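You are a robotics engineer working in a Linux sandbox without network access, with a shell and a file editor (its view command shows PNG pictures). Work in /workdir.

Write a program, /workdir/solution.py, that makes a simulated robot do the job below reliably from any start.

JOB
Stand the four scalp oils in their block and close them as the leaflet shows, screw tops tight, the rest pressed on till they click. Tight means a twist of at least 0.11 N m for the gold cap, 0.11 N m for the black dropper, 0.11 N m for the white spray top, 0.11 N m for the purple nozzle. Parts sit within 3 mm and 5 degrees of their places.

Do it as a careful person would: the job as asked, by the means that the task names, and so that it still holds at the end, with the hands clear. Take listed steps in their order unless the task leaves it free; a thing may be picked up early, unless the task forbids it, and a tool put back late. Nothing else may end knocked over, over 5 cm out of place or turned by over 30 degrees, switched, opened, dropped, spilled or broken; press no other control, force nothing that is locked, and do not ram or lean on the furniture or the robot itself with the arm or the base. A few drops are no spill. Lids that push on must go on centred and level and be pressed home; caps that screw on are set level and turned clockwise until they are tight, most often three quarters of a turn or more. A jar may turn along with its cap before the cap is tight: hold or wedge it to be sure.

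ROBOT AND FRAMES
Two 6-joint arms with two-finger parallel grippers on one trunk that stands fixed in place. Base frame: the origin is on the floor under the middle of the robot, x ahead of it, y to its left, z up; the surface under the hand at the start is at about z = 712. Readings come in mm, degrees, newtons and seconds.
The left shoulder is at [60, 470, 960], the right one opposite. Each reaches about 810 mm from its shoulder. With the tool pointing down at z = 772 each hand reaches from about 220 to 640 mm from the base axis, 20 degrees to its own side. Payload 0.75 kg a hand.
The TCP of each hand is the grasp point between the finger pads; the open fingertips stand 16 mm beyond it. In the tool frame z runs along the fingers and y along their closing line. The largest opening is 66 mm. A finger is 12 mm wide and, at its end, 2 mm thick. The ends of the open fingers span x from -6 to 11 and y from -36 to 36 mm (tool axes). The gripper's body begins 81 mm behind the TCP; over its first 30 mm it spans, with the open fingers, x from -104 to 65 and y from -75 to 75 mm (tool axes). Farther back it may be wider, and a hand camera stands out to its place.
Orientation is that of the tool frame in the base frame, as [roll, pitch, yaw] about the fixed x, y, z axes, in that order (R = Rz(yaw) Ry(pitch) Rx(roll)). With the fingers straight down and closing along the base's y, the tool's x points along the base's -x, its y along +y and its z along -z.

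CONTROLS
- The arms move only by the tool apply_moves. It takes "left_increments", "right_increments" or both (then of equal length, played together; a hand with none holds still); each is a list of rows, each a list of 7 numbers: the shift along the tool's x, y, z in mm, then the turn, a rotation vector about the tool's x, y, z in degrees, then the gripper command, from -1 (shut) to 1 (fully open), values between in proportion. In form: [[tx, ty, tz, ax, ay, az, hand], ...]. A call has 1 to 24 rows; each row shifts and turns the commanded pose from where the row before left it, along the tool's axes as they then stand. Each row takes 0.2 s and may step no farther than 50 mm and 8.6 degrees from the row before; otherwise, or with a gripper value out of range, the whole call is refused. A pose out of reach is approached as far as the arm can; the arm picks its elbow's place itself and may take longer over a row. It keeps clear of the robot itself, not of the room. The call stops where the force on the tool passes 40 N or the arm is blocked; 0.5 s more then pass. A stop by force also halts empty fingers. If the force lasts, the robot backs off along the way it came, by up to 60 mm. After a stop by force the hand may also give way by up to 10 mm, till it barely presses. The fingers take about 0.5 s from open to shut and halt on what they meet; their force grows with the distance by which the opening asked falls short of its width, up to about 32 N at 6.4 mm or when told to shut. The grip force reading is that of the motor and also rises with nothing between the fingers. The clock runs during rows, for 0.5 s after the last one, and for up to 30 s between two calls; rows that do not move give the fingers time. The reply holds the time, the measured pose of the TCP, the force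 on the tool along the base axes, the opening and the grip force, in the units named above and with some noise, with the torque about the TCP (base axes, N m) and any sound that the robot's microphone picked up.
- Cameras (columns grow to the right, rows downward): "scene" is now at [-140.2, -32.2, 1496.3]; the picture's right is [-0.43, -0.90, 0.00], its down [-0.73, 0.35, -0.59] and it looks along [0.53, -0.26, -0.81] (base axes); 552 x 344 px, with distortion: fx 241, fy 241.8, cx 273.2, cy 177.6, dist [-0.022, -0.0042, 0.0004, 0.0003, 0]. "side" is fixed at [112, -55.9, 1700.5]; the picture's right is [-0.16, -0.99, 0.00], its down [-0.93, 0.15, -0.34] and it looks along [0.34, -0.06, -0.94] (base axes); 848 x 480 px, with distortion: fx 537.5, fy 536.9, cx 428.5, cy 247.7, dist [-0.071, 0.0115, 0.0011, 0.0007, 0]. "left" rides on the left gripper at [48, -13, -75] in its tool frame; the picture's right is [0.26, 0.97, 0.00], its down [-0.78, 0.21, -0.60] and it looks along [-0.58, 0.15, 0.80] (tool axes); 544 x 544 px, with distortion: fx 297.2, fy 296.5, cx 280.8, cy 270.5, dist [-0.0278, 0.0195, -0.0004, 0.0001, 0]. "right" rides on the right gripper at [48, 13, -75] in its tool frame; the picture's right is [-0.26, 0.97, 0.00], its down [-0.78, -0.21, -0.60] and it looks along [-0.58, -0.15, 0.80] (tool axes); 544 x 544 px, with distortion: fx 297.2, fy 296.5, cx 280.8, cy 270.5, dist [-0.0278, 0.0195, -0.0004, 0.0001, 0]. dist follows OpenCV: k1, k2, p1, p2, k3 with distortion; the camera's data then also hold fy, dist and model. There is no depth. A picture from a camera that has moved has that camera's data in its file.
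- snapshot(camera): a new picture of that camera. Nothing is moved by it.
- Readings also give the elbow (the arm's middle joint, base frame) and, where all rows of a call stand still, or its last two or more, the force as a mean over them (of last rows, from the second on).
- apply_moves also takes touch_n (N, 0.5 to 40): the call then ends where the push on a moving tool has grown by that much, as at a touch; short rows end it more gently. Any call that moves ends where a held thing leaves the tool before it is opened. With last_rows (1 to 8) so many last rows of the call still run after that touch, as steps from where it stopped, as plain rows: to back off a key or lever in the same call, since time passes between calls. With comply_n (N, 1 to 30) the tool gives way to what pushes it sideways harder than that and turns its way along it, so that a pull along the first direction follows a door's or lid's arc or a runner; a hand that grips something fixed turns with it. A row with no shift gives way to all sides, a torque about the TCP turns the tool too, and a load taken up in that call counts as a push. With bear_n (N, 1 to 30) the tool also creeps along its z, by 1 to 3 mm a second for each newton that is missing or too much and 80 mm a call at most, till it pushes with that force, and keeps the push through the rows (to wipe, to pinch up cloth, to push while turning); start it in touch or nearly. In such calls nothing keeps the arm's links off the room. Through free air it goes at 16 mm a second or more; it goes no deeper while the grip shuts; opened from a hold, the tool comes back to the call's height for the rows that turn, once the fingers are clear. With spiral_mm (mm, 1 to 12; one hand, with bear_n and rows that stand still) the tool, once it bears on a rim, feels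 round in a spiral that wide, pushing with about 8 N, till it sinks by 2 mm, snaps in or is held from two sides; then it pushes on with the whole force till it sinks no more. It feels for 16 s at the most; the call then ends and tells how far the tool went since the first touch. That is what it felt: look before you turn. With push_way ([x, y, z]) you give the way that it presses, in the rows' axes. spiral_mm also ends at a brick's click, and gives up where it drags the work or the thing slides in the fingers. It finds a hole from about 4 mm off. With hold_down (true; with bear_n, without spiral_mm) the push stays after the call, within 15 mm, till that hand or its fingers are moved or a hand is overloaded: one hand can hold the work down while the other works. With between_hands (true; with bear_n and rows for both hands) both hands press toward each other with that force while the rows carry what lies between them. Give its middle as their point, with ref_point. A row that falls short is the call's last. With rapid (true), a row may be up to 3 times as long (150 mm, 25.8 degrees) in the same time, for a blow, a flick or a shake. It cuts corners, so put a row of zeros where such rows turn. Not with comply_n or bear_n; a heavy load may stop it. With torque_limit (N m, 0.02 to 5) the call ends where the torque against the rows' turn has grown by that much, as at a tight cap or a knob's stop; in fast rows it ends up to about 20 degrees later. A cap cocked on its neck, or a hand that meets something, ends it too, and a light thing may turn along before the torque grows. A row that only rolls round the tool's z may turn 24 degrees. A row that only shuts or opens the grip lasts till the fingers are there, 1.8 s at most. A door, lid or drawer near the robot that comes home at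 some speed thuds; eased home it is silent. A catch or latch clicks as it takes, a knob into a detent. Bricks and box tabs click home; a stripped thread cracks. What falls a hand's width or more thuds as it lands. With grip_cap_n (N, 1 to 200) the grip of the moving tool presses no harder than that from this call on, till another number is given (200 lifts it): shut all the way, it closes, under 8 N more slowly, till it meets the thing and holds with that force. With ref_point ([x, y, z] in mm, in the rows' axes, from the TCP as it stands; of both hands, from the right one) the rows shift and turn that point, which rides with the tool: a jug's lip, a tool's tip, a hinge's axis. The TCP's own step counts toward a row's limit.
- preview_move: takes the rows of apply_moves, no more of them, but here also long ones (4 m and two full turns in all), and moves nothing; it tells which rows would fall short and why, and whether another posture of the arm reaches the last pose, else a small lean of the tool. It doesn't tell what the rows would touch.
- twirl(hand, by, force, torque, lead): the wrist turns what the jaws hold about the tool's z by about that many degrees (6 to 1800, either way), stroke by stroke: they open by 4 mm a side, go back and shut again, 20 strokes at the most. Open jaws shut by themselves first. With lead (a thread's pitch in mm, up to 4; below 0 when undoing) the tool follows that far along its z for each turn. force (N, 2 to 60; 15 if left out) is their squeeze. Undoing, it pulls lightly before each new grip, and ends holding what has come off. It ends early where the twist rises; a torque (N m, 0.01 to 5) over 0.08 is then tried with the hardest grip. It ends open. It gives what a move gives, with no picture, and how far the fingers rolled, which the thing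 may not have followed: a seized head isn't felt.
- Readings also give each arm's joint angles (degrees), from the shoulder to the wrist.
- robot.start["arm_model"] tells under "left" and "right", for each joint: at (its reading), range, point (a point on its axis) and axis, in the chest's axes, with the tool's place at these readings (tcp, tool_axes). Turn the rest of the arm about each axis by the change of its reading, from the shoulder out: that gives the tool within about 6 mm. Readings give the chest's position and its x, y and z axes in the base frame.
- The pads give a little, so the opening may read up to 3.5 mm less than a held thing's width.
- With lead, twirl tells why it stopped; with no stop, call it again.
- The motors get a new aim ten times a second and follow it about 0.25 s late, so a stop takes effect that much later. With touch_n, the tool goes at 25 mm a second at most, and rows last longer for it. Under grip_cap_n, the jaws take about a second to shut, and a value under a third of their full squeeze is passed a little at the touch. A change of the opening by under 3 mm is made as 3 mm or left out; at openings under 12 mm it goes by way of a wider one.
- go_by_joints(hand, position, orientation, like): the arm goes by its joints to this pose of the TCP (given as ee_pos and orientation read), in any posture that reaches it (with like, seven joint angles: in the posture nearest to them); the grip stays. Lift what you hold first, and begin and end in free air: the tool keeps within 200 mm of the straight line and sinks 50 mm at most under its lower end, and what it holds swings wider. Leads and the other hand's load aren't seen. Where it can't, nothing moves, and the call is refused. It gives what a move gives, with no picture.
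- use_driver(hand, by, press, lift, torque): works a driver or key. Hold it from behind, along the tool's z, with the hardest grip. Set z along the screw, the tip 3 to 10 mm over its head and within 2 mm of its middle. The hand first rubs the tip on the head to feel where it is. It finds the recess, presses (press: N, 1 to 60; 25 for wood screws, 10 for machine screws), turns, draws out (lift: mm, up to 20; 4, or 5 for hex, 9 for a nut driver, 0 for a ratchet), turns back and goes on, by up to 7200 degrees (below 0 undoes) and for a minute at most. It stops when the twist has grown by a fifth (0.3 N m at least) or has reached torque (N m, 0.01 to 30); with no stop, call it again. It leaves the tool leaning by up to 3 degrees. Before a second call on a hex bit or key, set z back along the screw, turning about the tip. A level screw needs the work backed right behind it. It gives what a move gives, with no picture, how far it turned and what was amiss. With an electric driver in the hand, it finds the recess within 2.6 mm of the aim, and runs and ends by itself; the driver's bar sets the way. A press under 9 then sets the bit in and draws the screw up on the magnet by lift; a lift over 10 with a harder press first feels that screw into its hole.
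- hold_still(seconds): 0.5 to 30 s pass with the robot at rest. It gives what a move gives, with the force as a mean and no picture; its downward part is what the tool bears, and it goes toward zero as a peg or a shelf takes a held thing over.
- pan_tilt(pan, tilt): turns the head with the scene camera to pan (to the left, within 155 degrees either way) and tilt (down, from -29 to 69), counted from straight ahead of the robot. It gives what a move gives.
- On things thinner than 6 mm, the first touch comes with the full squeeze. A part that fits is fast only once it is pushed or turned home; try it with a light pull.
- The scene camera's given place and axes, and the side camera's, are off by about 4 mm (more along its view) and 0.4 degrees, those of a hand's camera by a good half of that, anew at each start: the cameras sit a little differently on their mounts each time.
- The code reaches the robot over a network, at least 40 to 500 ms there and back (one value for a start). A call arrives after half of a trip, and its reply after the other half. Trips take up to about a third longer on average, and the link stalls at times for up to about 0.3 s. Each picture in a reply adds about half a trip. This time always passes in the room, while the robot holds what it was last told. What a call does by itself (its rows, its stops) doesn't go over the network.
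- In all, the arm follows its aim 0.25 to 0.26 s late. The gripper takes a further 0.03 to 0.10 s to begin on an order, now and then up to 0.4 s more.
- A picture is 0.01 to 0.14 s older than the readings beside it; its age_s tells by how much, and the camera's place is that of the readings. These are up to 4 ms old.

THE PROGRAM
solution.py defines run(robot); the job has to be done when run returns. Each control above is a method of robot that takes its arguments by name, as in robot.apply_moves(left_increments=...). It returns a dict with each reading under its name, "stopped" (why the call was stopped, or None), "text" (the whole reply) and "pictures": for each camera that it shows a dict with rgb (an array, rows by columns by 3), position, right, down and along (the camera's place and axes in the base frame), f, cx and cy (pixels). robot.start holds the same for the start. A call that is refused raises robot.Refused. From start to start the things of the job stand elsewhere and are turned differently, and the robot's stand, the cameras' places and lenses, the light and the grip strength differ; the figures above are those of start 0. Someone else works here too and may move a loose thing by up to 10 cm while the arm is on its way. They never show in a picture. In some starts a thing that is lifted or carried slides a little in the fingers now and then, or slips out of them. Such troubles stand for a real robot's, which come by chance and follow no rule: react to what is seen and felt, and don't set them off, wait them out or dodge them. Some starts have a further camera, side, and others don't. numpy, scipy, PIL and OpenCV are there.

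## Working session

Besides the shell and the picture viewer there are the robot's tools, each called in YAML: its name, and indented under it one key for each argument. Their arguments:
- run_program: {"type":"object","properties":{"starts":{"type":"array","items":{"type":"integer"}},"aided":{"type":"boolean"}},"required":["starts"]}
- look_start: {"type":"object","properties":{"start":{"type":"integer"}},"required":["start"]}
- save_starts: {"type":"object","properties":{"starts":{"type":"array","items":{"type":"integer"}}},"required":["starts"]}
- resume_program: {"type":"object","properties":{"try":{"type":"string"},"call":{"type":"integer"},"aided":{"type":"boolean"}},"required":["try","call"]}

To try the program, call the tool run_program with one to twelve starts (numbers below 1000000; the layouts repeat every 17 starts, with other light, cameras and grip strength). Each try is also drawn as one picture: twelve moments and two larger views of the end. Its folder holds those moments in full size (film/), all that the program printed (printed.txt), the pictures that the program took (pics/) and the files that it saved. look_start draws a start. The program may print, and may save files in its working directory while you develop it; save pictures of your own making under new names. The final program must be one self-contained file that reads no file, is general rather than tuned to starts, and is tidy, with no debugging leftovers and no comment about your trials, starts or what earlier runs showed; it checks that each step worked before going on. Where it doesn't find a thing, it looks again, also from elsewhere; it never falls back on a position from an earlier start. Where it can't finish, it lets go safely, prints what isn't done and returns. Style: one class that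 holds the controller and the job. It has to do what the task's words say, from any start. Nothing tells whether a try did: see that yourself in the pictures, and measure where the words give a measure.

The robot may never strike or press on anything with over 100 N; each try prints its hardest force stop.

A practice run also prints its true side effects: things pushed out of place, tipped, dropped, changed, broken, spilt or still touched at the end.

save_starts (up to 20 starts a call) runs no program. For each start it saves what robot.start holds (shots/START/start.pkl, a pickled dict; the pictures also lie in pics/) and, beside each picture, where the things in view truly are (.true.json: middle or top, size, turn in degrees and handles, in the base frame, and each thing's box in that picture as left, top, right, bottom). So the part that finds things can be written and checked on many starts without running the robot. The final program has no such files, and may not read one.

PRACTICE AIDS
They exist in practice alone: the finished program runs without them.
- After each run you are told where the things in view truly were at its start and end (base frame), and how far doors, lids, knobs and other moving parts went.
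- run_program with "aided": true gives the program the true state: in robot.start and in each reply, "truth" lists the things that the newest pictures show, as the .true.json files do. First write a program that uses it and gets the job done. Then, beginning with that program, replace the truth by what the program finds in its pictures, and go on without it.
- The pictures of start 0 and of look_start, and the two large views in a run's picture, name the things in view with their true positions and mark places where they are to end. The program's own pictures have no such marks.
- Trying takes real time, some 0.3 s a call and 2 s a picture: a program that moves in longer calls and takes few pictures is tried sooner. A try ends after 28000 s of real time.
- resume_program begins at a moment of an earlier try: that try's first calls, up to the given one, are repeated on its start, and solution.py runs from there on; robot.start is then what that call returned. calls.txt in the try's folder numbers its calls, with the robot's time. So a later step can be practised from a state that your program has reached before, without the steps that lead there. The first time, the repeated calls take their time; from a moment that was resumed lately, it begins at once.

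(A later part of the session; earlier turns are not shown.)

```bash
cd /workdir; cat src/c_block.py src/d_parts.py
```

```text
# ---------------------------------------------------------------- pictures

def project(picture, points, camera=None):
    local = apply(inverse(picture.camera if camera is None else camera), points)
    return local[..., :2] / np.maximum(local[..., 2:], 1.0) * picture.focus + picture.centre


def rays(picture, pixels):
    flat = (np.asarray(pixels) - picture.centre) / picture.focus
    return unit(vector(flat[..., 0], flat[..., 1], 1) @ picture.camera[:3, :3].T)


def on_level(picture, pixels, z):
    """Where the pixels' rays meet the level z."""
    eye, ray = picture.camera[:3, 3], rays(picture, pixels)
    return eye + ray * (z - eye[2]) / np.minimum(ray[..., 2:], -1e-3)


def sample(image, pixels):
    """The image's values at a row or a table of pixel places; zero outside."""
    places = np.asarray(pixels, np.float32).reshape(len(pixels), -1, 2)
    values = cv2.remap(image, places[..., 0], places[..., 1], cv2.INTER_LINEAR)
    return values.reshape(np.shape(pixels)[:-1] + image.shape[2:])


def fill_hull(mask, pixels, value):
    hull = cv2.convexHull(np.clip(pixels, -5000, 5000).astype(np.float32))
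    cv2.fillConvexPoly(mask, np.round(hull * 16).astype(np.int32), value, shift=4)


def edge_normals(picture, camera, points, tangents, outward):
    """The pixels of edge points and the unit normals there, turned to the outward side."""
    pixels = project(picture, points, camera)
    along = unit(project(picture, points + tangents * 0.2, camera) - pixels)
    normals = vector(-along[:, 1], along[:, 0])
    sides = ((project(picture, points + outward * 0.2, camera) - pixels) * normals).sum(1)
    return pixels, normals * np.sign(sides)[:, None]


def cross_lines(image, pixels, normals, reach):
    """The image along each normal, in half pixels, and the offsets of those samples."""
    offsets = np.arange(-reach, reach + 0.1, 0.5)
    lines = pixels[:, None] + normals[:, None] * offsets[:, None]
    aside = vector(-normals[:, 1], normals[:, 0])[:, None]
    return sum(sample(image, lines + aside * k) for k in (-1.5, 0, 1.5)) / 3, offsets


def strongest(score, offsets):
    """Each line's peak, the nearer one preferred: its offset to a fraction of a pixel and its height."""
    k = np.clip((score * np.exp(-0.5 * (offsets / offsets[-1]) ** 2)).argmax(1), 1, len(offsets) - 2)
    before, peak, after = (score[np.arange(len(k)), k + d] for d in (-1, 0, 1))
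    return offsets[k] + 0.5 * np.clip(0.5 * (before - after) / np.minimum(before - 2 * peak + after, -1e-6), -1, 1), peak


def find_edges(picture, camera, model, reach, seen=None):
    """Matches a model's edge points to the picture. Edges marked dark are darker on their outward side."""
    pixels, normals = edge_normals(picture, camera, model.points, model.tangents, model.outward)
    values, offsets = cross_lines(picture.lab, pixels, normals, reach + 1)
    slope = values[:, 2:] - values[:, :-2]
    offset, height = strongest(np.where(model.dark[:, None], -slope[..., 0], norm(slope * [1, 2, 2])), offsets[1:-1])
    good = (height > 1) & (sample(picture.clear if seen is None else seen, pixels) > 0.99)
    return Record(points=model.points[good], pixels=(pixels + normals * offset[:, None])[good], normals=normals[good])


def misses(picture, camera, edges):
    """How far the matched edge points lie from their edges, in pixels."""
    return ((project(picture, edges.points, camera) - edges.pixels) * edges.normals).sum(1)


def solve(residuals, start, scales, spread=None, softness=0.5, rounds=6, trust=1.0):
    """Gauss-Newton steps that discount outliers; spread ties the unknowns to zero."""
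    x, scales = np.array(start, float), np.asarray(scales, float)
    pull = np.full(len(x), 1e-3) / scales if spread is None else 1 / np.asarray(spread, float)
    for _ in range(rounds):
        r = residuals(x)
        slopes = np.array([(residuals(x + d) - r) * 1e3 for d in np.diag(scales * 1e-3)]).T
        weights = np.sqrt(trust / (softness ** 2 + r ** 2))
        x += scales * np.linalg.lstsq(np.r_[slopes * weights[:, None], np.diag(pull * scales)],
                                      -np.r_[r * weights, pull * x], rcond=None)[0]
    return x


def edge_model(lines):
    """Edge points from lines given as (start, end, outward direction, dark, number of points)."""
    rows = [(np.add(a, np.subtract(b, a) * (k + 0.5) / count), unit(np.subtract(b, a)), outward, dark)
            for a, b, outward, dark, count in lines for k in range(count)]
    points, tangents, outward, dark = map(np.array, zip(*rows))
    return Record(points=points, tangents=tangents, outward=outward, dark=dark)


def finger_edges(gap):
    """The fingertips' outline as the hand's own camera sees it, in the tool frame."""
    lines = []
    for s in (-1, 1):
        y = s * gap / 2
        lines += [((-1.8, y, 14), (-5.6, y, -4), (1, 0, 0), True, 10),
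                  ((8.85, y + s * 2.0, 14), (14.4, y + s * 14.05, -14), (-1, 0, 0), True, 12),
                  ((-0.5, y, 16), (7.5, y, 16), (0, s, -0.2), True, 8)]
    return edge_model(lines)


def finger_corners(gap, side):
    """The corners of one finger, in the tool frame."""
    levels = ((16, -1.4, 8.4, 1.5), (0, -6, 12, 8), (-14, -11, 16, 14), (-55, -28, 31, 27))
    return np.array([(x, side * (gap / 2 + y), z) for z, back, front, thick in levels
                     for x in (back, front) for y in (0, thick)])


# ---------------------------------------------------------------- the block

BLOCK_SIZE = np.array([72.0, 264.0, 34.0])
POCKETS = {'brown': (96, 28.5), 'blue': (34, 35.5), 'green': (-30, 39.5), 'pink': (-96, 43.5)}


def block_edges():
    """The rim of the block's top and its pockets, from the middle of the top."""
    rectangles = [(0, BLOCK_SIZE[:2] / 2, False)] + [(y, (width / 2, width / 2), True) for y, width in POCKETS.values()]
    lines = []
    for y, half, pocket in rectangles:
        for out in np.array([(1, 0, 0), (0, 1, 0), (-1, 0, 0), (0, -1, 0)]):
            middle = [0, y, -1.3 if pocket else 0] + out * [*half, 0]
            along = np.cross(UP, out) * [half[0] - 2, half[1] - 2, 0]
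            lines.append((middle - along, middle + along, -out if pocket else out, pocket,
                          8 if pocket else int(norm(along) / 3)))
    return edge_model(lines)


BLOCK_EDGES = block_edges()


def match_block(picture, near, reach, yaws, scale=2.0):
    """Searches a view from above for the block's pockets; gives the score and the block's pose."""
    half = int(reach / scale) + 75
    y, x = np.mgrid[-half:half + 1, -half:half + 1] * scale
    level = TABLE + BLOCK_SIZE[2]
    pixels = project(picture, vector(near[0] + x, near[1] + y, level))
    light = cv2.GaussianBlur(np.log(sample(picture.lab[..., 0], pixels) + 5), (0, 0), 1.0)
    slope = vector(cv2.Sobel(light, -1, 1, 0), cv2.Sobel(light, -1, 0, 1))
    slope *= cv2.erode(sample(picture.clear, pixels), np.ones((7, 7)))[..., None] / (norm(slope)[..., None] + 0.25)
    slope = cv2.GaussianBlur(slope.astype(np.float32), (0, 0), 1.0)
    points, outward = BLOCK_EDGES.points[BLOCK_EDGES.dark], BLOCK_EDGES.outward[BLOCK_EDGES.dark]
    best = (-1.0, None)
    for yaw, size in itertools.product(yaws, (0.93, 0.965, 1.0, 1.035, 1.07)):
        spots = np.round(apply(turn('z', yaw), points)[:, :2] * size / scale).astype(int) + 75
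        span = 2 * (half - 75) + 1
        score = -sum(slope[v:v + span, u:u + span] @ n for (u, v), n in
                     zip(spots, apply(turn('z', yaw), outward)[:, :2].astype(np.float32))) / len(spots)
        v, u = np.unravel_index(score.argmax(), score.shape)
        if score[v, u] > best[0]:
            spot = np.add(near[:2], (np.array([u, v]) - half + 75) * scale)
            best = (score[v, u], shift(*spot, level) @ turn('z', yaw) @ np.diag([size, size, 1, 1]))
    return best


def fit_block(picture, guess):
    """The block's edges in the picture, from a rough pose; None where they don't fit."""
    points = BLOCK_EDGES.points
    wanted = project(picture, apply(guess, points))
    start = inverse(shift(guess[:3, 3]) @ turn('z', np.arctan2(guess[1, 0], guess[0, 0]))) @ picture.camera
    scales = [1, 1, 1, DEG, DEG, DEG]
    x = solve(lambda x: (project(picture, points, pose_of(x) @ start) - wanted).ravel(), np.zeros(6), scales)
    for reach in (7, 5, 4, 3, 2):
        edges = find_edges(picture, pose_of(x) @ start, BLOCK_EDGES, reach)
        if len(edges.points) < 90:
            return None
        x = solve(lambda x: misses(picture, pose_of(x) @ start, edges), x, scales,
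                  [50, 50, 50, 6 * DEG, 6 * DEG, 6 * DEG], reach / 4, 3)
    edges.error = np.median(np.abs(misses(picture, pose_of(x) @ start, edges)))
    edges.camera = pose_of(x) @ start
    return edges if edges.error < 0.45 else None


def read_pose(reply, hand):
    pose = shift(reply[hand + '_ee_pos'])
    pose[:3, :3] = Rotation.from_euler('xyz', reply[hand + '_orientation'], degrees=True).as_matrix()
    return pose


def read_joints(reply, hand):
    """The joint readings, sharpened by the finer reading of the tool's pose."""
    q = np.array(reply[hand + '_joint angles'])[[0, 1, 3, 4, 5, 6]] * JOINT_SIGN[hand] * DEG
    seen, model = read_pose(reply, hand), tool_at(hand, q)
    off = np.r_[(seen - model)[:3, 3], step_of(seen @ inverse(model))[3:]]
    weights = np.array([10, 10, 10, 2000, 2000, 2000])
    return q + np.linalg.lstsq(np.r_[jacobian(q) * weights[:, None], np.eye(6) * 1000],
                               np.r_[off * weights, np.zeros(6)], rcond=None)[0]


def true_camera(picture, error):
    """Where the camera really was, given the arm's errors."""
    hand, q = picture.hand, picture.joints
    tool = tool_at(hand, q, error) @ picture.rest
    return tool @ pose_of(error[12:]) @ CAMERA_MOUNT[hand]


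def make_picture(raw, reply, hand, error):
    """A hand camera's picture without distortion, with its pose and the part that the fingers leave clear."""
    matrix = np.array([[raw['f'], 0, raw['cx']], [0, raw['fy'], raw['cy']], [0, 0, 1]])
    maps = cv2.initUndistortRectifyMap(matrix, np.array(raw['dist']), None, matrix, raw['rgb'].shape[1::-1], cv2.CV_32F)
    rgb = cv2.remap(raw['rgb'], *maps, cv2.INTER_CUBIC, borderMode=cv2.BORDER_REPLICATE)
    told = shift(raw['position'])
    told[:3, :3] = Rotation.from_matrix(np.stack([raw['right'], raw['down'], raw['along']], 1)).as_matrix()
    q = read_joints(reply, hand)
    picture = Record(hand=hand, joints=q, rest=inverse(tool_at(hand, q)) @ told @ inverse(CAMERA_MOUNT[hand]),
                     gap=reply[hand + '_finger_gap'], focus=np.diag(matrix)[:2], centre=matrix[:2, 2], rgb=rgb,
                     lab=cv2.GaussianBlur(cv2.cvtColor(rgb / np.float32(255), cv2.COLOR_RGB2Lab), (0, 0), 0.7))
    picture.camera = true_camera(picture, error)
    clear = np.zeros(rgb.shape[:2], np.uint8)
    clear[3:-3, 3:-3] = 1
    for side in (-1, 1):
        fill_hull(clear, project(picture, finger_corners(picture.gap, side), pose_of(error[12:]) @ CAMERA_MOUNT[hand]), 0)
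    picture.clear = cv2.erode(clear, np.ones((7, 7))).astype(np.float32)
    return picture


# ---------------------------------------------------------------- the parts

PAD_X, PAD_HALF, TIP = 3.5, 4.9, 16.0


def piece(*rings, corner=None, longer=0.0, along=0.0):
    """A convex solid from rings of (height, half width): round, or square with that corner radius.

    A square one may be longer along x, by that much at each end, and shifted along x."""
    angles = np.arange(48) * 7.5 * DEG + 1e-3
    circle = vector(np.cos(angles), np.sin(angles), 0)
    points = np.concatenate([(circle * half if corner is None else np.sign(circle) * (half - corner) + circle * corner)
                             + np.sign(circle) * [longer, 0, 0] + [along, 0, z] for z, half in rings])
    return Record(points=points, middle=(points.min(0) + points.max(0)) / 2, size=np.ptp(points, axis=0),
                  radius=np.ptp(points[:, 1]) / 2 if corner is None else corner)


def hold(width, above, pasts, square=False, headings=(0,), cost=0.0, ends=False):
    """A way to grip a part, by its sides or its ends: the fingertips stay `above` its base and reach `past` its axis."""
    return Record(width=width, above=above, pasts=pasts, square=square, headings=headings, cost=cost, ends=ends)


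def by_ends(length, past):
    return hold(length, length / 2, (past,), cost=2.0, ends=True)


def make_part(name, colours, pieces, holds=(), lying=None, rests=('standing', 'lying'), period=1, squeeze=8.0, core=0):
    """A part with its origin on its axis; lying gives the origin's height and the axis' tilt on the table."""
    points = np.concatenate([p.points for p in pieces])
    skin = np.concatenate([p.middle + (p.points[3::6] - p.middle) * np.maximum(1 - 3 / p.size, 0) for p in pieces
                           if p.size[1] > 6.5])
    return Record(name=name, colours=colours, pieces=pieces, holds=holds, lying=lying, rests=rests, period=period,
                  squeeze=squeeze, points=points[::6], skin=skin, core=pieces[core].middle[None],
                  low=points[:, 2].min(), high=points[:, 2].max(), stride=max(np.ptp(points, axis=0).max() / 12, 3),
                  tries=3, pose=None, state=None)


def make_bottle(name, width, height, neck):
    shoulder, half = height - 14, width / 2
    body = piece((0, half - 1), (1, half), (shoulder - 3, half), (shoulder, half - 3), corner=3)
    holds = [hold(width, shoulder - 24, (9,), square=True),
             hold(neck, shoulder + 2.5, (6,), square=True, headings=range(0, 90, 15), cost=2.5)]
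    return make_part(name + ' bottle', {name: 1}, [body, piece((shoulder, neck / 2), (height, neck / 2))], holds,
                     (half, 90), period=90, core=1)


def make_parts():
    return {
        'brown': make_bottle('brown', 27, 80, 18),
        'blue': make_bottle('blue', 34, 80, 18),
        'green': make_bottle('green', 38, 96, 20),
        'pink': make_bottle('pink', 42, 100, 22),
        'plug': make_part('roller ball plug', {'white': 1, 'cover': 1},
                          [piece((-8, 6), (0, 6)), piece((0, 8), (9, 8), (10.5, 6.5)),
                           piece((10.5, 4.3), (12.7, 3.3), (14, 1.3))],
                          [hold(16, 2, (5,))], (8, 90), core=1),
        'gold': make_part('gold cap', {'gold': 1, 'brown': 0.5}, [piece((0, 12.6), (30, 12.6), (32, 11.5))],
                          [hold(25, 9, (9, 5)), hold(25, 20, (5,), cost=2.0), by_ends(32, 3)], (12.4, 90)),
        'dropper': make_part('black dropper', {'black': 1},
                             [piece((-54, 2), (0, 3)), piece((0, 13), (15, 13), (16, 12)),
                              piece((16, 6.3), (35, 6.8), (43, 3))],
                             [hold(26, 2.5, (7, 4.5)), hold(13.4, 22, (6,), cost=2.5)], (13, 79), ('lying',), core=1),
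        'spray': make_part('white spray top', {'white': 1, 'cover': 1},
                           [piece((-68, 1.5), (0, 1.5)), piece((0, 14), (15, 14), (16, 13)), piece((16, 9), (20, 9)),
                            piece((20, 6.8), (35, 6.8), (36, 6))],
                           [hold(27.5, 2.5, (7, 4.5)), hold(13.6, 22, (6,), cost=2.5)], (14, 80), ('lying',), core=1),
        'cover': make_part('clear spray cover', {'cover': 1}, [piece((0, 12), (23.5, 11.7), (25, 10.5))],
                           [hold(24, 6, (8, 5)), hold(24, 14, (5,), cost=2.0), by_ends(25, 3)], (12, 90), squeeze=4.0),
        'nozzle': make_part('purple nozzle', {'nozzle': 1},
                            [piece((0, 15), (15, 15), (16, 14)), piece((16, 9), (32, 7.3)),
                             piece((32, 3.5), (45, 3.5), (48, 1.5))],
                            [hold(30, 2.5, (7, 4.5))], (19.4, 110)),
        'tip': make_part('red tip cap', {'tip': 1}, [piece((0, 6.8), (20, 6.8), (21, 5.8))],
                         [hold(13.6, 6, (4.5, 3)), by_ends(21, 1)], (6.8, 90)),
    }


def make_stand():
    posts = [piece((6, 22), (74, 22), corner=0.3, longer=-18, along=x) for x in (-81, 81)]
    plates = [piece((74, 22), (80, 22), corner=0.3, longer=63), piece((0, 40), (6, 40), corner=0.3, longer=45)]
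    return make_part('dropper stand', {'wood': 1, 'brown': 0.5}, plates + posts, rests=('standing',), period=180)


def solids(part, pose):
    return [box(pose @ shift(p.middle), p.size, p.radius) for p in part.pieces]


def standing_pose(part, x, y, yaw=0.0, level=TABLE):
    return shift(x, y, level - part.low) @ turn('z', yaw)


def lying_pose(part, x, y, yaw):
    """The part on its side with its middle over (x, y) and its top toward yaw."""
    height, tilt = part.lying
    return (shift(x, y, TABLE + height) @ turn('z', yaw) @ shift(-(part.low + part.high) / 2, 0, 0)
            @ turn('y', tilt * DEG))


def middle_of(part, pose=None):
    return ((part.pose if pose is None else pose) @ [0, 0, (max(part.low, -8) + part.high) / 2, 1])[..., :3]


def grasps_of(part):
    """The kinds of grasp; each holds the tool's poses in the part's frame that the part's symmetry makes alike."""
    grasps = []
    for way in part.holds:
        copies = np.arange(0, 360, 90 if way.square else 15)
        leans = np.array([-90, 90] if way.ends else range(-135, 136, 5)) * DEG
        for lean, past, heading in itertools.product(leans, way.pasts, way.headings):
            height = way.above + (0 if way.ends else past * max(np.cos(lean), 0) + PAD_HALF * abs(np.sin(lean)))
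            poses = (tool_pose([0, 0, height], (heading + copies) * DEG, lean, way.ends * np.pi / 2)
                     @ shift(-PAD_X, 0, past - TIP))
            grasps.append(Record(poses=poses, hold=way, lean=lean, cost=way.cost + (max(way.pasts) - past) / 3))
    return grasps


def ramp(value, scale):
    return (np.maximum(value, 0) / scale) ** 2


def strain(q):
    """What a posture costs: near its limits, stretched out or with a straight wrist the arm is less exact."""
    room = joint_room(q)
    cost = ramp(10 * DEG - room, 7 * DEG) + ramp(60 * DEG - q[..., 2], 16 * DEG) + ramp(35 * DEG - q[..., 4], 16 * DEG)
    return np.where(room > 0, cost, np.inf)


def crowding(poses, gap, obstacles):
    """What it costs to have the gripper this near to things; only the fingertips may come very near."""
    points = gripper_points(gap)
    tips = clearance(apply(poses, points[points[:, 2] > -10]), obstacles, 3.0)
    body = clearance(apply(poses, points[points[:, 2] <= -10]), obstacles, 16.0)
    return np.where((tips > 0.8) & (body > 4), ramp(3 - tips, 2.5) + ramp(16 - body, 8), np.inf)


def in_fingers(pose, grasp):
    """A part's pose in the tool frame once the closing pads have centred it and squared it up."""
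    wanted = inverse(grasp)
    slip = step_of(pose @ grasp) * [1, 0, 1, 0, 1, 0]
    return pose_of(slip) @ wanted
```

```bash
cd /workdir; cat src/e_finding.py
```

```text
# ---------------------------------------------------------------- finding parts in pictures

# Log colours beside the table's (brightness, red over green, green over blue): how common, mean, Cholesky factor.
COLOURS = {
    'table': (30, (0.00, 0.00, 0.01), (0.22, -0.02, 0.02, -0.03, 0.03, 0.04)),
    'white': (8, (0.07, -0.06, -0.13), (0.28, -0.01, 0.02, -0.02, 0.03, 0.04)),
    'black': (4, (-1.25, -0.06, -0.19), (0.34, -0.05, 0.06, -0.05, 0.04, 0.08)),
    'wood': (3, (-0.58, 0.15, -0.07), (0.26, -0.06, 0.06, -0.11, 0.08, 0.08)),
    'brown': (1.5, (-0.77, 0.33, 0.44), (0.30, -0.04, 0.06, -0.08, 0.14, 0.13)),
    'blue': (1, (-0.75, -0.22, -0.73), (0.30, 0.00, 0.13, 0.05, 0.12, 0.10)),
    'green': (1, (-0.79, -0.51, 0.31), (0.30, 0.02, 0.16, -0.07, -0.05, 0.08)),
    'pink': (1, (-0.37, 0.43, -0.31), (0.28, -0.06, 0.08, -0.02, -0.05, 0.07)),
    'gold': (1.5, (-0.45, 0.16, 0.69), (0.40, -0.09, 0.05, -0.21, 0.08, 0.17)),
    'cover': (1, (0.10, -0.18, -0.12), (0.25, -0.03, 0.03, -0.04, 0.02, 0.04)),
    'tip': (1, (-0.52, 0.81, -0.11), (0.32, -0.10, 0.12, -0.06, 0.02, 0.09)),
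    'nozzle': (1, (-0.49, 0.17, -0.76), (0.40, -0.04, 0.06, 0.02, -0.04, 0.10)),
}


def colour_shares(picture, table):
    """For each colour, how likely each pixel is to show it."""
    logs = np.log(cv2.GaussianBlur(picture.rgb, (0, 0), 0.6) + np.float32(10)) - np.log(table + 10).astype(np.float32)
    tones = logs.reshape(-1, 3) @ np.float32([[1 / 3, 1, 0], [1 / 3, -1, 1], [1 / 3, 0, -1]])
    odds = {}
    for name, (weight, mean, factor) in COLOURS.items():
        root = np.zeros((3, 3), np.float32)
        root[np.tril_indices(3)] = factor
        off = (tones - np.float32(mean)) @ inverse(root).T
        odds[name] = weight / np.prod(np.diag(root)) / (1 + np.einsum('ij,ij->i', off, off) / 7) ** 5
    total = sum(odds.values()) / 255
    return {name: (odd / total).astype(np.uint8).reshape(picture.clear.shape) for name, odd in odds.items()}


def likeness(picture, part):
    """How much each pixel looks like the part, from 0 to 1."""
    return sum(picture.shares[name] * np.float32(weight / 255) for name, weight in part.colours.items())


def hidden(points, eye, obstacles):
    """Which points the obstacles hide from the eye."""
    if not obstacles:
        return np.zeros(len(points), bool)
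    into, half = np.array([o.into for o in obstacles]), np.array([o.half - 0.5 for o in obstacles])[:, None]
    start = apply(into, points + unit(eye - points) * 2)
    way = apply(into, eye[None]) - start + 1e-9
    ends = np.array([(-half - start) / way, (half - start) / way])
    return (np.maximum(ends.min(0).max(-1), 0) < np.minimum(ends.max(0).min(-1), 1)).any(0)


def outline(picture, part, pose, obstacles):
    """Points on the part's silhouette, in its own frame, with their pixels and normals and which are in sight."""
    mask, rows = np.zeros(picture.clear.shape, np.uint8), []
    for solid in part.pieces:
        pixels = project(picture, apply(pose, solid.points))
        fill_hull(mask, pixels, 255)
        ring = cv2.convexHull(pixels.astype(np.float32), returnPoints=False)[:, 0]
        ring = np.r_[ring, ring[0]]
        sides = np.diff(pixels[ring], axis=0)
        run = np.cumsum(np.r_[0, norm(sides) + 1e-6])
        marks = np.interp(np.arange(0.5, run[-1], max(2.0, run[-1] / 110)), run, np.arange(len(run)))
        k, share = marks.astype(int), (marks % 1)[:, None]
        rows.append(np.c_[solid.points[ring[k]] * (1 - share) + solid.points[ring[k + 1]] * share,
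                          unit(vector(sides[k, 1], -sides[k, 0]))])
    points, normals = np.split(np.concatenate(rows), [3], axis=1)
    pixels = project(picture, apply(pose, points))
    outer = sample(mask, pixels + normals * 2.2) < 60
    points, pixels, normals = points[outer], pixels[outer], normals[outer]
    clear = np.pad(np.ones(np.subtract(mask.shape, 6), np.float32), 3) if part.state == 'held' else picture.clear
    seen = (sample(clear, pixels) > 0.99) & ~hidden(apply(pose, points), picture.camera[:3, 3], obstacles)
    return Record(points=points[seen], pixels=pixels[seen], normals=normals[seen], share=seen.mean() if len(seen) else 0)


def match_outline(picture, like, edges, reach):
    """Moves the silhouette's points to where the part's colour ends in a sharp edge; weights tell how clearly."""
    inside, offsets = cross_lines(like, edges.pixels, edges.normals, reach + 3)
    values, _ = cross_lines(picture.lab, edges.pixels, edges.normals, reach + 3)
    sums = np.cumsum(inside, 1)
    step = np.maximum(sums[:, 5:-7] - sums[:, :-12] - sums[:, 11:-1] + sums[:, 6:-6], 0) / 5
    slope, offsets = norm((values[:, 7:-5] - values[:, 5:-7]) * [1, 1.5, 1.5]), offsets[6:-6]
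    rough, _ = strongest(step * np.sqrt(slope), offsets)
    nearby = np.abs(offsets - rough[:, None]) < 1.3
    k = np.clip((slope * nearby).argmax(1), 1, len(offsets) - 2)
    before, peak, after = (slope[np.arange(len(k)), k + d] for d in (-1, 0, 1))
    offset = offsets[k] + 0.5 * np.clip(0.5 * (before - after) / np.minimum(before - 2 * peak + after, -1e-6), -1, 1)
    edges.pixels = edges.pixels + edges.normals * offset[:, None]
    edges.weights = np.clip((step * nearby).max(1) * 3 - 0.3, 0, 1) * np.clip(peak / 3, 0, 1)


def fit_part(pictures, part, pose, spread, obstacles, frame=None, reaches=(9, 5, 3, 2)):
    """Fits the part's silhouette to the pictures. The pose may give by spread along and about the frame's axes.

    Gives the pose, the share of the visible silhouette that fits, and how many whole silhouettes were visible."""
    frame = shift(middle_of(part, pose)) if frame is None else frame
    start, x = inverse(frame) @ pose, np.zeros(6)
    likes = [likeness(picture, part) for picture in pictures]
    for reach in reaches:
        views = [(p, like, outline(p, part, frame @ pose_of(x) @ start, obstacles)) for p, like in zip(pictures, likes)]
        views = [view for view in views if len(view[2].points) > 5]
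        if not views:
            return Record(pose=pose, support=0.0, sight=0.0)
        for view in views:
            match_outline(*view, reach)
        weights = np.concatenate([edges.weights for _, _, edges in views])

        def residuals(x):
            back = inverse(frame @ pose_of(x) @ start)
            return np.concatenate([misses(picture, back @ picture.camera, edges) for picture, _, edges in views])

        x = solve(residuals, x, [1, 1, 1, DEG, DEG, DEG], np.divide(spread, 2.5), reach / 5, 3, weights)
    return Record(pose=frame @ pose_of(x) @ start, support=np.mean(weights * (np.abs(residuals(x)) < 1.2)),
                  sight=sum(edges.share for _, _, edges in views))


def colour_support(pictures, likes, points, obstacles=()):
    """For each point, how much it looks like the part in the pictures that show it."""
    flat, total, count = points.reshape(-1, 3), 0, 0
    for picture, like in zip(pictures, likes):
        column, row = np.clip(project(picture, flat), 0, np.subtract(like.shape[::-1], 1)).round().astype(int).T
        seen = picture.clear[row, column] * ~hidden(flat, picture.camera[:3, 3], obstacles)
        total, count = total + like[row, column] * seen, count + seen
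    return ((total + 0.1) / (count + 0.5)).reshape(points.shape[:-1])


def best_views(pictures, point, obstacles, count):
    """The pictures that show the point best, from as unlike directions as can be."""
    ring = point + vector(*grid((-14, 14), (-14, 14)), 0)
    eyes = np.array([picture.camera[:3, 3] for picture in pictures]) - point
    worth = np.array([np.mean(sample(p.clear, project(p, ring)) * ~hidden(ring, p.camera[:3, 3], obstacles)) ** 2
                      for p in pictures]) / norm(eyes)
    chosen = []
    while len(chosen) < count and worth.max() > 2e-4:
        chosen.append(worth.argmax())
        worth *= np.clip(angle_between(eyes, eyes[chosen[-1]]) / (30 * DEG), 0.3, 1)
        worth[chosen[-1]] = 0
    return [pictures[k] for k in chosen]


ON_TABLE = (30, 30, 0.4, 0.4 * DEG, 0.4 * DEG, 40 * DEG)


def resting_poses(part, state, x, y, level):
    yaws = np.arange(0, part.period if state == 'standing' else 360, 10) * DEG
    return shift(0, 0, level - TABLE) @ (standing_pose if state == 'standing' else lying_pose)(part, x, y, yaws)


def search(pictures, part, spots, obstacles, level=TABLE):
    """Looks for the part resting on the level, at a table of spots; gives the fits, the best first."""
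    likes, fits = [likeness(picture, part) for picture in pictures], []
    for state in part.rests:
        core = apply(resting_poses(part, state, 0, 0, level), part.core).mean((0, 1)) * UP
        support = cv2.GaussianBlur(colour_support(pictures, likes, spots + core), (0, 0), 0.8)
        for _ in range(part.tries):
            if support.max() < 0.3:
                break
            spot = spots.reshape(-1, 3)[support.argmax()]
            support[norm(spots - spot) < 30] = 0
            views = best_views(pictures, spot + core, obstacles, 5)
            if not views:
                continue
            pose, best = None, spot
            for step in (part.stride, 2):
                moves = best + vector(*grid(*[np.arange(-3, 4) * step] * 2), 0)
                poses = (shift(moves)[:, None] @ resting_poses(part, state, 0, 0, level)).reshape(-1, 4, 4)
                fill = colour_support(views, [likeness(p, part) for p in views], apply(poses, part.skin)).mean(1)
                pose, best = poses[fill.argmax()], moves[fill.argmax() // (len(poses) // len(moves))]
            fit = fit_part(views, part, pose, ON_TABLE, obstacles)
            fit.state, fit.fill, fit.views = state, fill.max(), views
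            fits.append(fit)
    return sorted(fits, key=lambda fit: -fit.support * min(fit.sight + 0.3, 1))


def mouth_shade(pictures, part, pose, obstacles):
    """How much darker the part's lower end looks than its upper end: its mouth is the darker one."""
    shades = []
    for z, out in ((part.low, -1), (part.high, 1)):
        points = apply(pose, vector(*grid((-1, 0, 1), (-1, 0, 1)), 0) * part.holds[0].width * 0.13 + z * UP)
        total, count = 0.0, 0.4
        for picture in pictures:
            eye, pixels = picture.camera[:3, 3], project(picture, points)
            facing = max(unit(eye - points[4]) @ pose[:3, 2] * out - 0.25, 0) * 600 / norm(eye - points[4])
            seen = facing * (sample(picture.clear, pixels) * ~hidden(points, eye, obstacles)).min()
            body = np.median(sample(picture.lab[..., 0], project(picture, apply(pose, part.skin))))
            total += seen * np.log((sample(picture.lab[..., 0], pixels).mean() + 5) / (body + 5))
            count += seen
        shades.append(total / count)
    return shades[1] - shades[0]
```

```bash
cd /workdir; cat src/m_robot.py src/n_plan.py
```

```text
# ---------------------------------------------------------------- the robot and its job

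class Failed(Exception):
    """A step did not work."""


class OilSet:
    """Drives the two arms and assembles the set."""

    def __init__(self, robot):
        self.robot = robot
        self.reply = robot.start
        self.arms = {hand: Record(error=np.zeros(18), aim=read_pose(self.reply, hand), way=np.zeros(6),
                                  goal=read_joints(self.reply, hand), gap=OPEN, views=[], fingers=[], load=None)
                     for hand in HANDS}
        self.block = None
        self.parts = make_parts()
        self.fixtures = {'robot': box(shift(-130, 0, 735), (604, 1500, 200))}
        for hand in HANDS:
            self.fixtures[hand] = box(shift(SHOULDER[hand] - 60 * UP), (190, 190, 220), 95)
        self.active = None

    # ------------------------------------------------------------ moving

    def joints(self, hand):
        return read_joints(self.reply, hand)

    def tool(self, hand):
        """Where the tool really is."""
        return tool_at(hand, self.joints(hand), self.arms[hand].error)

    def solve_joints(self, hand, poses):
        return joints_for(hand, poses, self.arms[hand].error)

    @staticmethod
    def lag(q, way, push=(0, 0, 0)):
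        """How far the aim must lead the joints: for gravity, the tool's push (N) and friction."""
        load = gravity_torques(q) - jacobian(q)[:3].T @ push / 1000
        return JOINT_FRICTION * way + JOINT_GIVE * (GEAR_LOSS * np.abs(load) * way - load)

    def play(self, hand, goals, gap=None, rest=1, pushes=None, **options):
        """Takes the joints through the goals, one row each; gives why it was stopped, if it was."""
        arm = self.arms[hand]
        arm.gap = arm.gap if gap is None else float(np.clip(gap, 0, OPEN))
        steps = []
        for goal, push in zip(goals, np.zeros((len(goals), 3)) if pushes is None else pushes):
            arm.way = np.clip(arm.way + (goal - arm.goal) / (0.03 * DEG), -1, 1)
            arm.goal = goal
            aim = tool_at(hand, goal + self.lag(goal, arm.way, push))
            step = step_of(inverse(arm.aim) @ aim)
            count = int(max(norm(step[:3]) / 49, norm(step[3:]) / (8.5 * DEG))) + 1
            for pose in between(arm.aim, aim, count):
                steps.append(step_of(inverse(arm.aim) @ pose))
                arm.aim = pose
        rows = [[*map(float, step / [1, 1, 1, DEG, DEG, DEG]), arm.gap / OPEN * 2 - 1]
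                for step in steps + [np.zeros(6)] * rest]
        for first in range(0, len(rows), 24):
            self.reply = self.robot.apply_moves(**{hand + '_increments': rows[first:first + 24]}, **options)
            if self.reply['stopped']:
                arm.aim, arm.goal = read_pose(self.reply, hand), self.joints(hand)
                return self.reply['stopped']
        return None

    def take_aim(self, hand):
        """Sets the commanded pose anew; it is unknown at the start and after the robot has acted by itself."""
        arm = self.arms[hand]
        arm.goal, arm.way = self.joints(hand), np.zeros(6)
        arm.aim = tool_at(hand, arm.goal + self.lag(arm.goal, arm.way))
        self.reply = self.robot.go_by_joints(
            hand=hand, position=arm.aim[:3, 3].tolist(), like=list(self.reply[hand + '_joint angles']),
            orientation=Rotation.from_matrix(arm.aim[:3, :3]).as_euler('xyz', degrees=True).tolist())

    def joint_path(self, hand, start, end, pace=42.0):
        """Joint goals from start (left out) to end, each within a row's step of the one before."""
        shares = np.linspace(0, 1, 41)
        poses = tool_at(hand, start + (end - start) * shares[:, None])
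        turns = Rotation.from_matrix((inverse(poses[:-1]) @ poses[1:])[:, :3, :3]).magnitude()
        cost = np.cumsum(np.r_[0, np.maximum(norm(np.diff(poses[:, :3, 3], axis=0)) / pace, turns / (8 * DEG)) + 1e-6])
        marks = np.linspace(0, cost[-1], int(cost[-1]) + 2)[1:]
        return start + (end - start) * np.interp(marks, cost, shares)[:, None]

    def line_path(self, hand, end, pace=15.0):
        """Joint goals that take the tool straight to the pose."""
        arm = self.arms[hand]
        start = tool_at(hand, arm.goal, arm.error)
        step = step_of(inverse(start) @ end)
        count = int(max(norm(step[:3]) / pace, norm(step[3:]) / (min(pace, 16) * DEG / 2))) + 1
        return self.solve_joints(hand, between(start, end, count))

    def offset(self, hand, pose):
        """How far the tool is from the pose, with a degree counted as a millimetre."""
        return norm(step_of(inverse(self.tool(hand)) @ pose) / [1, 1, 1, DEG, DEG, DEG])

    # ------------------------------------------------------------ looking

    def snapshot(self, hand):
        raw = self.robot.snapshot(camera=hand)['pictures'][hand]
        return make_picture(raw, self.reply, hand, self.arms[hand].error)

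    def fit_fingers(self, picture):
        """Matches the fingertips in the picture, which tells how the camera sits on the gripper."""
        arm, model = self.arms[picture.hand], finger_edges(picture.gap)
        seat = arm.error[12:]
        for reach in (22, 12, 6, 3):
            edges = find_edges(picture, pose_of(seat) @ CAMERA_MOUNT[picture.hand], model, reach, np.ones_like(picture.clear))
            seat = solve(lambda x: misses(picture, pose_of(x) @ CAMERA_MOUNT[picture.hand], edges), seat,
                         ERROR_SPREAD[12:], ERROR_SPREAD[12:], reach / 4)
        arm.fingers.append((picture, edges))
        arm.error[12:] = seat

    def calibrate(self):
        """Fits both arms' errors and the block's place to all matched edges."""
        def unpack(x):
            return {'left': x[:18], 'right': x[18:36]}, shift(x[36], x[37], self.block[2, 3]) @ turn('z', x[38])

        def residuals(x):
            errors, block = unpack(x)
            parts = []
            for hand, arm in self.arms.items():
                parts += [misses(p, inverse(block) @ true_camera(p, errors[hand]), e) for p, e in arm.views]
                parts += [misses(p, pose_of(errors[hand][12:]) @ CAMERA_MOUNT[hand], e) for p, e in arm.fingers]
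            return np.concatenate(parts)

        x = np.r_[self.arms['left'].error, self.arms['right'].error,
                  self.block[:2, 3], np.arctan2(self.block[1, 0], self.block[0, 0])]
        spread = np.r_[ERROR_SPREAD, ERROR_SPREAD, np.inf, np.inf, np.inf]
        for softness, rounds in ((20, 2), (3, 1), (0.5, 3)):
            x = solve(residuals, x, np.minimum(spread, np.r_[[9] * 38, DEG]), spread / 4, softness, rounds)
        errors, self.block = unpack(x)
        for hand, arm in self.arms.items():
            arm.error = errors[hand].copy()
        return np.median(np.abs(residuals(x)))

    def learn_from_block(self, picture):
        """Adds a view of the block to the calibration."""
        if self.block is None:
            score, guess = match_block(picture, (480, 50), 320, np.arange(0, 360, 3) * DEG)
        else:
            yaw = np.arctan2(self.block[1, 0], self.block[0, 0])
            score, guess = match_block(picture, self.block[:3, 3], 90, yaw + np.arange(-16, 17, 2) * DEG)
        edges = fit_block(picture, guess) if score > 0.35 else None
        if edges is None:
            return False
        if self.block is None:
            self.block = shift(guess[:3, 3]) @ turn('z', np.arctan2(guess[1, 0], guess[0, 0]))
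        self.arms[picture.hand].views.append((picture, edges))
        self.calibrate()
        return True

    def block_views(self, hand, picture, count):
        """Postures as unlike as can be that show the block from a safe height."""
        centre = self.block[:3, 3]
        poses = view_poses(hand, centre, (210, 260, 320), (-15, 0, 15, 30, 45, 60), range(-180, 180, 20), range(-80, 81, 20))
        q = self.solve_joints(hand, poses)
        good = joint_room(q) > 12 * DEG
        poses, q = poses[good], q[good]
        body = apply(poses, gripper_points(OPEN)[::3])
        pixels = project(picture, apply(self.block, BLOCK_EDGES.points[::6]), poses @ CAMERA_MOUNT[hand])
        steep = unit((poses @ CAMERA_MOUNT[hand])[:, :3, 3] - centre)[:, 2]
        q = q[(body[..., 2].min(1) > TABLE + 165) & (body[..., 0].max(1) < centre[0] + 110) & (steep > 0.62)
              & (sample(picture.clear, pixels).mean(1) > 0.85)]
        chosen = [picture.joints]
        for _ in range(count if len(q) else 0):
            chosen.append(q[norm((q[:, None] - chosen) * [2, 1.5, 1.5, 1, 1, 0.6]).min(1).argmax()])
        route = [chosen.pop(0)]
        while chosen:
            route.append(chosen.pop(int(norm(np.array(chosen) - route[-1]).argmin())))
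        return route[1:]

    def find_block(self, hand):
        for x, y in ((470, 50), (470, 200), (470, -100), (350, 50)):
            poses = view_poses(hand, np.array([x, y, TABLE + BLOCK_SIZE[2]]), (380,), (10, 20, 30), (0,))
            q = self.solve_joints(hand, poses)
            self.travel(hand, q[(joint_room(q) > 10 * DEG).argmax()], gap=OPEN)
            picture = self.snapshot(hand)
            self.fit_fingers(picture)
            if self.learn_from_block(picture):
                return picture
        raise Failed('the block was not found')

    # ------------------------------------------------------------ planning

    def obstacles(self, *but):
        """Everything known on and around the table, without the given parts."""
        things = [box(shift(500, 0, TABLE - 50), (2000, 3000, 100))] + list(self.fixtures.values())
        if self.block is not None:
            things.append(box(self.block @ shift(0, 0, -BLOCK_SIZE[2] / 2), BLOCK_SIZE))
        for part in self.parts.values():
            if part.pose is not None and part.state != 'held' and not any(part is other for other in but):
                things += solids(part, part.pose)
        return things

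    def posture_cost(self, hand, poses, gap, obstacles, rise):
        """The cost of each tool pose, which must also be reachable that much higher."""
        cost = ramp(np.arccos(np.clip(-poses[:, 2, 2], -1, 1)), 55 * DEG)
        cost[(poses[:, 2, 2] > 0.1) | (poses[:, 2, 3] + (poses[:, 2, :3] @ gripper_points(gap).T).min(1) < TABLE)] = np.inf
        for height, weight in ((0, 1.0), (rise, 0.4)):
            live = np.isfinite(cost)
            cost[live] += weight * strain(self.solve_joints(hand, shift(0, 0, height) @ poses[live]))
        live = np.isfinite(cost)
        cost[live] += crowding(poses[live], gap, obstacles)
        return cost

    def grasp_costs(self, part, grasps, places, rise, obstacles, wanted=True):
        """For each place, hand and wanted kind of grasp: the cost of its best copy, and which copy that is."""
        costs = np.full((len(places), len(HANDS), len(grasps), 24), np.inf)
        wanted = np.broadcast_to(wanted, costs.shape[1:3])
        for way, (h, hand) in itertools.product(part.holds, enumerate(HANDS)):
            kinds = [k for k, grasp in enumerate(grasps) if grasp.hold is way and wanted[h, k]]
            if kinds:
                poses = np.array(places)[:, None, None] @ np.array([grasps[k].poses for k in kinds])
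                slant = np.abs(poses[..., 2, 1])
                level = slant < (0.1 if way.square else 0.55)
                cost = np.where(level, ramp(slant, 0.22), np.inf)
                cost[level] += self.posture_cost(hand, poses[level], way.width + 12, obstacles, rise)
                costs[:, h][:, kinds, :cost.shape[2]] = cost
        return costs.min(-1), costs.argmin(-1)

    def free_spots(self, obstacles, count=10):
        """Open places on the table around the block, spread out."""
        spots = apply(self.block, vector(*grid(np.arange(-190, 61, 20), np.arange(-340, 301, 20)), -14))
        room = clearance(spots[:, None] + vector(*grid((-30, 30), (-30, 30)), 0), obstacles[1:])
        spots, chosen = spots[room >= min(45, np.percentile(room, 85))], []
        while len(chosen) < min(count, len(spots)):
            apart = norm(spots[:, None] - chosen).min(1) if chosen else -norm(spots - [330, 0, TABLE])
            chosen.append(spots[apart.argmax()])
        return np.array(chosen)

    def plan(self, part, goal, rise, later=None):
        """The first transfer on the cheapest way to the goal, by way of the table if need be.

        With later, the obstacles of a later time, it is the transfer to make now so that the rest can wait."""
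        grasps, now = grasps_of(part), self.obstacles(part)
        places, states = [part.pose, goal], [part.state, 'set']
        costs, copies = map(np.concatenate, zip(self.grasp_costs(part, grasps, [part.pose], self.rise_of(part), now),
                                                self.grasp_costs(part, grasps, [goal], rise, later or now)))
        extra = np.array([grasp.cost for grasp in grasps]) + 4.0
        if later or (costs[0] + costs[1] + extra).min() > 9:
            obstacles = now + (later or [])[1:]
            for x, y, _ in self.free_spots(obstacles):
                yaws = np.arange(0, part.period, 30) * DEG if 'standing' in part.rests else []
                places += [standing_pose(part, x, y, yaw) for yaw in yaws]
                states += ['standing'] * len(yaws)
                yaws = np.arange(0, 360, 24) * DEG if part.state == 'lying' else []
                places += [lying_pose(part, x, y, yaw) for yaw in yaws]
                states += ['lying'] * len(yaws)
            if len(places) > 2:
                wanted = (costs < costs.min((1, 2), keepdims=True) + 3).any(0)
                more = self.grasp_costs(part, grasps, places[2:], 50, obstacles, wanted)
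                costs, copies = np.concatenate([costs, more[0]]), np.concatenate([copies, more[1]])
        steps = np.array([(cost + costs + extra).min((1, 2)) for cost in costs])
        if later:
            steps[0, 1] = np.inf
        left = np.where(np.arange(len(places)) == 1, 0, np.inf)
        for _ in range(2):
            left = np.minimum(left, (steps + left).min(1))
        to = 1 + (steps[0] + left)[1:].argmin()
        if not np.isfinite(steps[0, to] + left[to]):
            raise Failed(f'no way was found to move the {part.name}')
        h, k = np.unravel_index((costs[0] + costs[to] + extra).argmin(), costs[0].shape)
        grasp = grasps[k].poses[copies[0, h, k]]
        return Record(hand=HANDS[h], hold=grasps[k].hold, lean=grasps[k].lean, grasp=grasp, state=states[to],
                      place=places[to] @ grasps[k].poses[copies[to, h, k]] @ inverse(grasp), cost=steps[0, to] + left[to])

    def reach_cost(self, part, obstacles):
        """What the easiest grasp of the part costs among these obstacles."""
        grasps = grasps_of(part)
        return (self.grasp_costs(part, grasps, [part.pose], 45, obstacles)[0] + [g.cost for g in grasps]).min()

    def rise_of(self, part):
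        """How far the part must be lifted to come free."""
        return 15 - part.low if part.state in ('racked', 'set') and part.low < -20 else 45

    # ------------------------------------------------------------ going places

    def carried_points(self, hand):
        arm = self.arms[hand]
        points = gripper_points(arm.gap if arm.load is None else arm.load.hold.width)
        return points if arm.load is None else np.r_[points, apply(arm.load.pose, arm.load.part.points)]

    def keep_upright(self, hand, goals):
        """Turns the tool about the wrist so that the bottle in it stays upright."""
        arm = self.arms[hand]
        poses = tool_at(hand, goals, arm.error) @ shift(0, 0, -HAND_LENGTH)
        axes = poses[:, :3, :3] @ arm.load.pose[:3, 2]
        righting = Rotation.from_rotvec(unit(np.cross(axes, UP)) * angle_between(axes, UP)[:, None])
        poses[:, :3, :3] = righting.as_matrix() @ poses[:, :3, :3]
        return self.solve_joints(hand, poses @ shift(0, 0, HAND_LENGTH))

    def raised(self, hand, q, height):
        """The posture with the tool that much higher, drawn in toward the shoulder if that is out of reach."""
        pose = shift(0, 0, height) @ tool_at(hand, q, self.arms[hand].error)
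        inward = -np.array([np.cos(q[0]), np.sin(q[0]), 0])
        options = self.solve_joints(hand, shift(inward * np.arange(0, 60, 10)[:, None]) @ pose)
        good = (joint_room(options) > 0) & (np.abs(options - q).max(1) < 70 * DEG)
        return options[good.argmax()] if good.any() else q - [0, min(height / 400, 0.5), 0, 0, 0, 0]

    def route(self, hand, end):
        """Joint goals to the end posture that pass over everything on the table."""
        arm, points, obstacles = self.arms[hand], self.carried_points(hand), self.obstacles()
        upright = arm.load is not None and arm.load.part.period == 90 and arm.load.upright
        lowest = [apply(tool_at(hand, q, arm.error), points)[:, 2].min() for q in (arm.goal, end)]
        needed = min(25, clearance(apply(tool_at(hand, np.array([arm.goal, end]), arm.error), points), obstacles).min() - 4)
        best = None
        for level, pull in itertools.product((135, 165, 210, 270), (0, 25)):
            ups = [self.raised(hand, q, TABLE + level - low) if low < TABLE + level else q
                   for q, low in zip((arm.goal, end), lowest)]
            middle = (ups[0] + ups[1]) / 2 + np.array([0, -pull, pull, 0, 0, 0]) * DEG
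            stations = [arm.goal, ups[0], *([middle] if pull else []), ups[1], end]
            legs = [self.joint_path(hand, a, b) for a, b in zip(stations, stations[1:]) if np.abs(a - b).max() > 1e-6]
            goals = np.concatenate(legs or [[end]])
            if upright:
                goals[:-1] = self.keep_upright(hand, goals)[:-1]
            fine = np.r_[goals, (goals[1:] + goals[:-1]) / 2]
            room = clearance(apply(tool_at(hand, fine, arm.error), points), obstacles).min()
            smooth = np.abs(np.diff(np.r_[[arm.goal], goals], axis=0)).max() < 45 * DEG
            score = room if smooth and joint_room(goals).min() > -3 * DEG else -np.inf
            if best is None or score > best[0]:
                best = (score, goals)
            if score >= needed:
                break
        if best[0] < min(needed, 6):
            raise Failed('no free way for the arm')
        return best[1]

    def travel(self, hand, end, gap=None, rest=1):
        """Takes the arm to a posture, after the other one has made room."""
        if self.active not in (None, hand):
            self.park(self.active)
        self.active = hand
        if self.play(hand, self.route(hand, end), gap=gap, rest=rest):
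            self.take_aim(hand)
            raise Failed('the arm was stopped on its way')

    def park(self, hand):
        self.active = None
        self.travel(hand, self.solve_joints(hand, tool_pose(SHOULDER[hand] + [240, 20 * SIDE[hand], 60], 0)), rest=0)
        self.active = None

    def slide(self, hand, pose, pace=15.0, **options):
        """Moves the tool straight to the pose."""
        return self.play(hand, self.line_path(hand, pose, pace), **options)

    def settle(self, hand, pose, point=(0, 0, 12), tolerance=0.9, tries=5):
        """Repeats the aim until the given point of the tool is where the pose puts it."""
        arm, point = self.arms[hand], np.r_[point, 1]
        goal = self.solve_joints(hand, pose)
        for _ in range(tries):
            off = ((self.tool(hand) - pose) @ point)[:3]
            if norm(off * [1, 1, 0.7]) < tolerance:
                break
            arm.goal, arm.way = goal, np.clip((goal - self.joints(hand)) / (0.06 * DEG), -1, 1)
            self.play(hand, [goal], rest=0)
        return norm(((self.tool(hand) - pose) @ point)[:3])

    def viewpoint(self, hand, target, distance, toward, avoid=()):
        """The posture and its cost for a look at the target, as nearly as may be from the direction toward."""
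        poses = view_poses(hand, target, distance * np.array([0.85, 1, 1.2]), range(-45, 76, 15), range(-180, 180, 30),
                           range(-90, 91, 30))
        q = self.solve_joints(hand, poses)
        eyes = (poses @ CAMERA_MOUNT[hand])[:, :3, 3] - target
        cost = (strain(q) + ramp(angle_between(eyes, np.array(toward, float)), 9 * DEG) + ramp(norm(eyes) - distance, distance / 5)
                + 0.3 * norm(q - self.arms[hand].goal))
        live = np.isfinite(cost)
        body = apply(poses[live], gripper_points(OPEN))
        cost[live] += np.where(clearance(body, self.obstacles() + list(avoid)) > 30, 0, np.inf)
        return q[cost.argmin()], cost.min()
```

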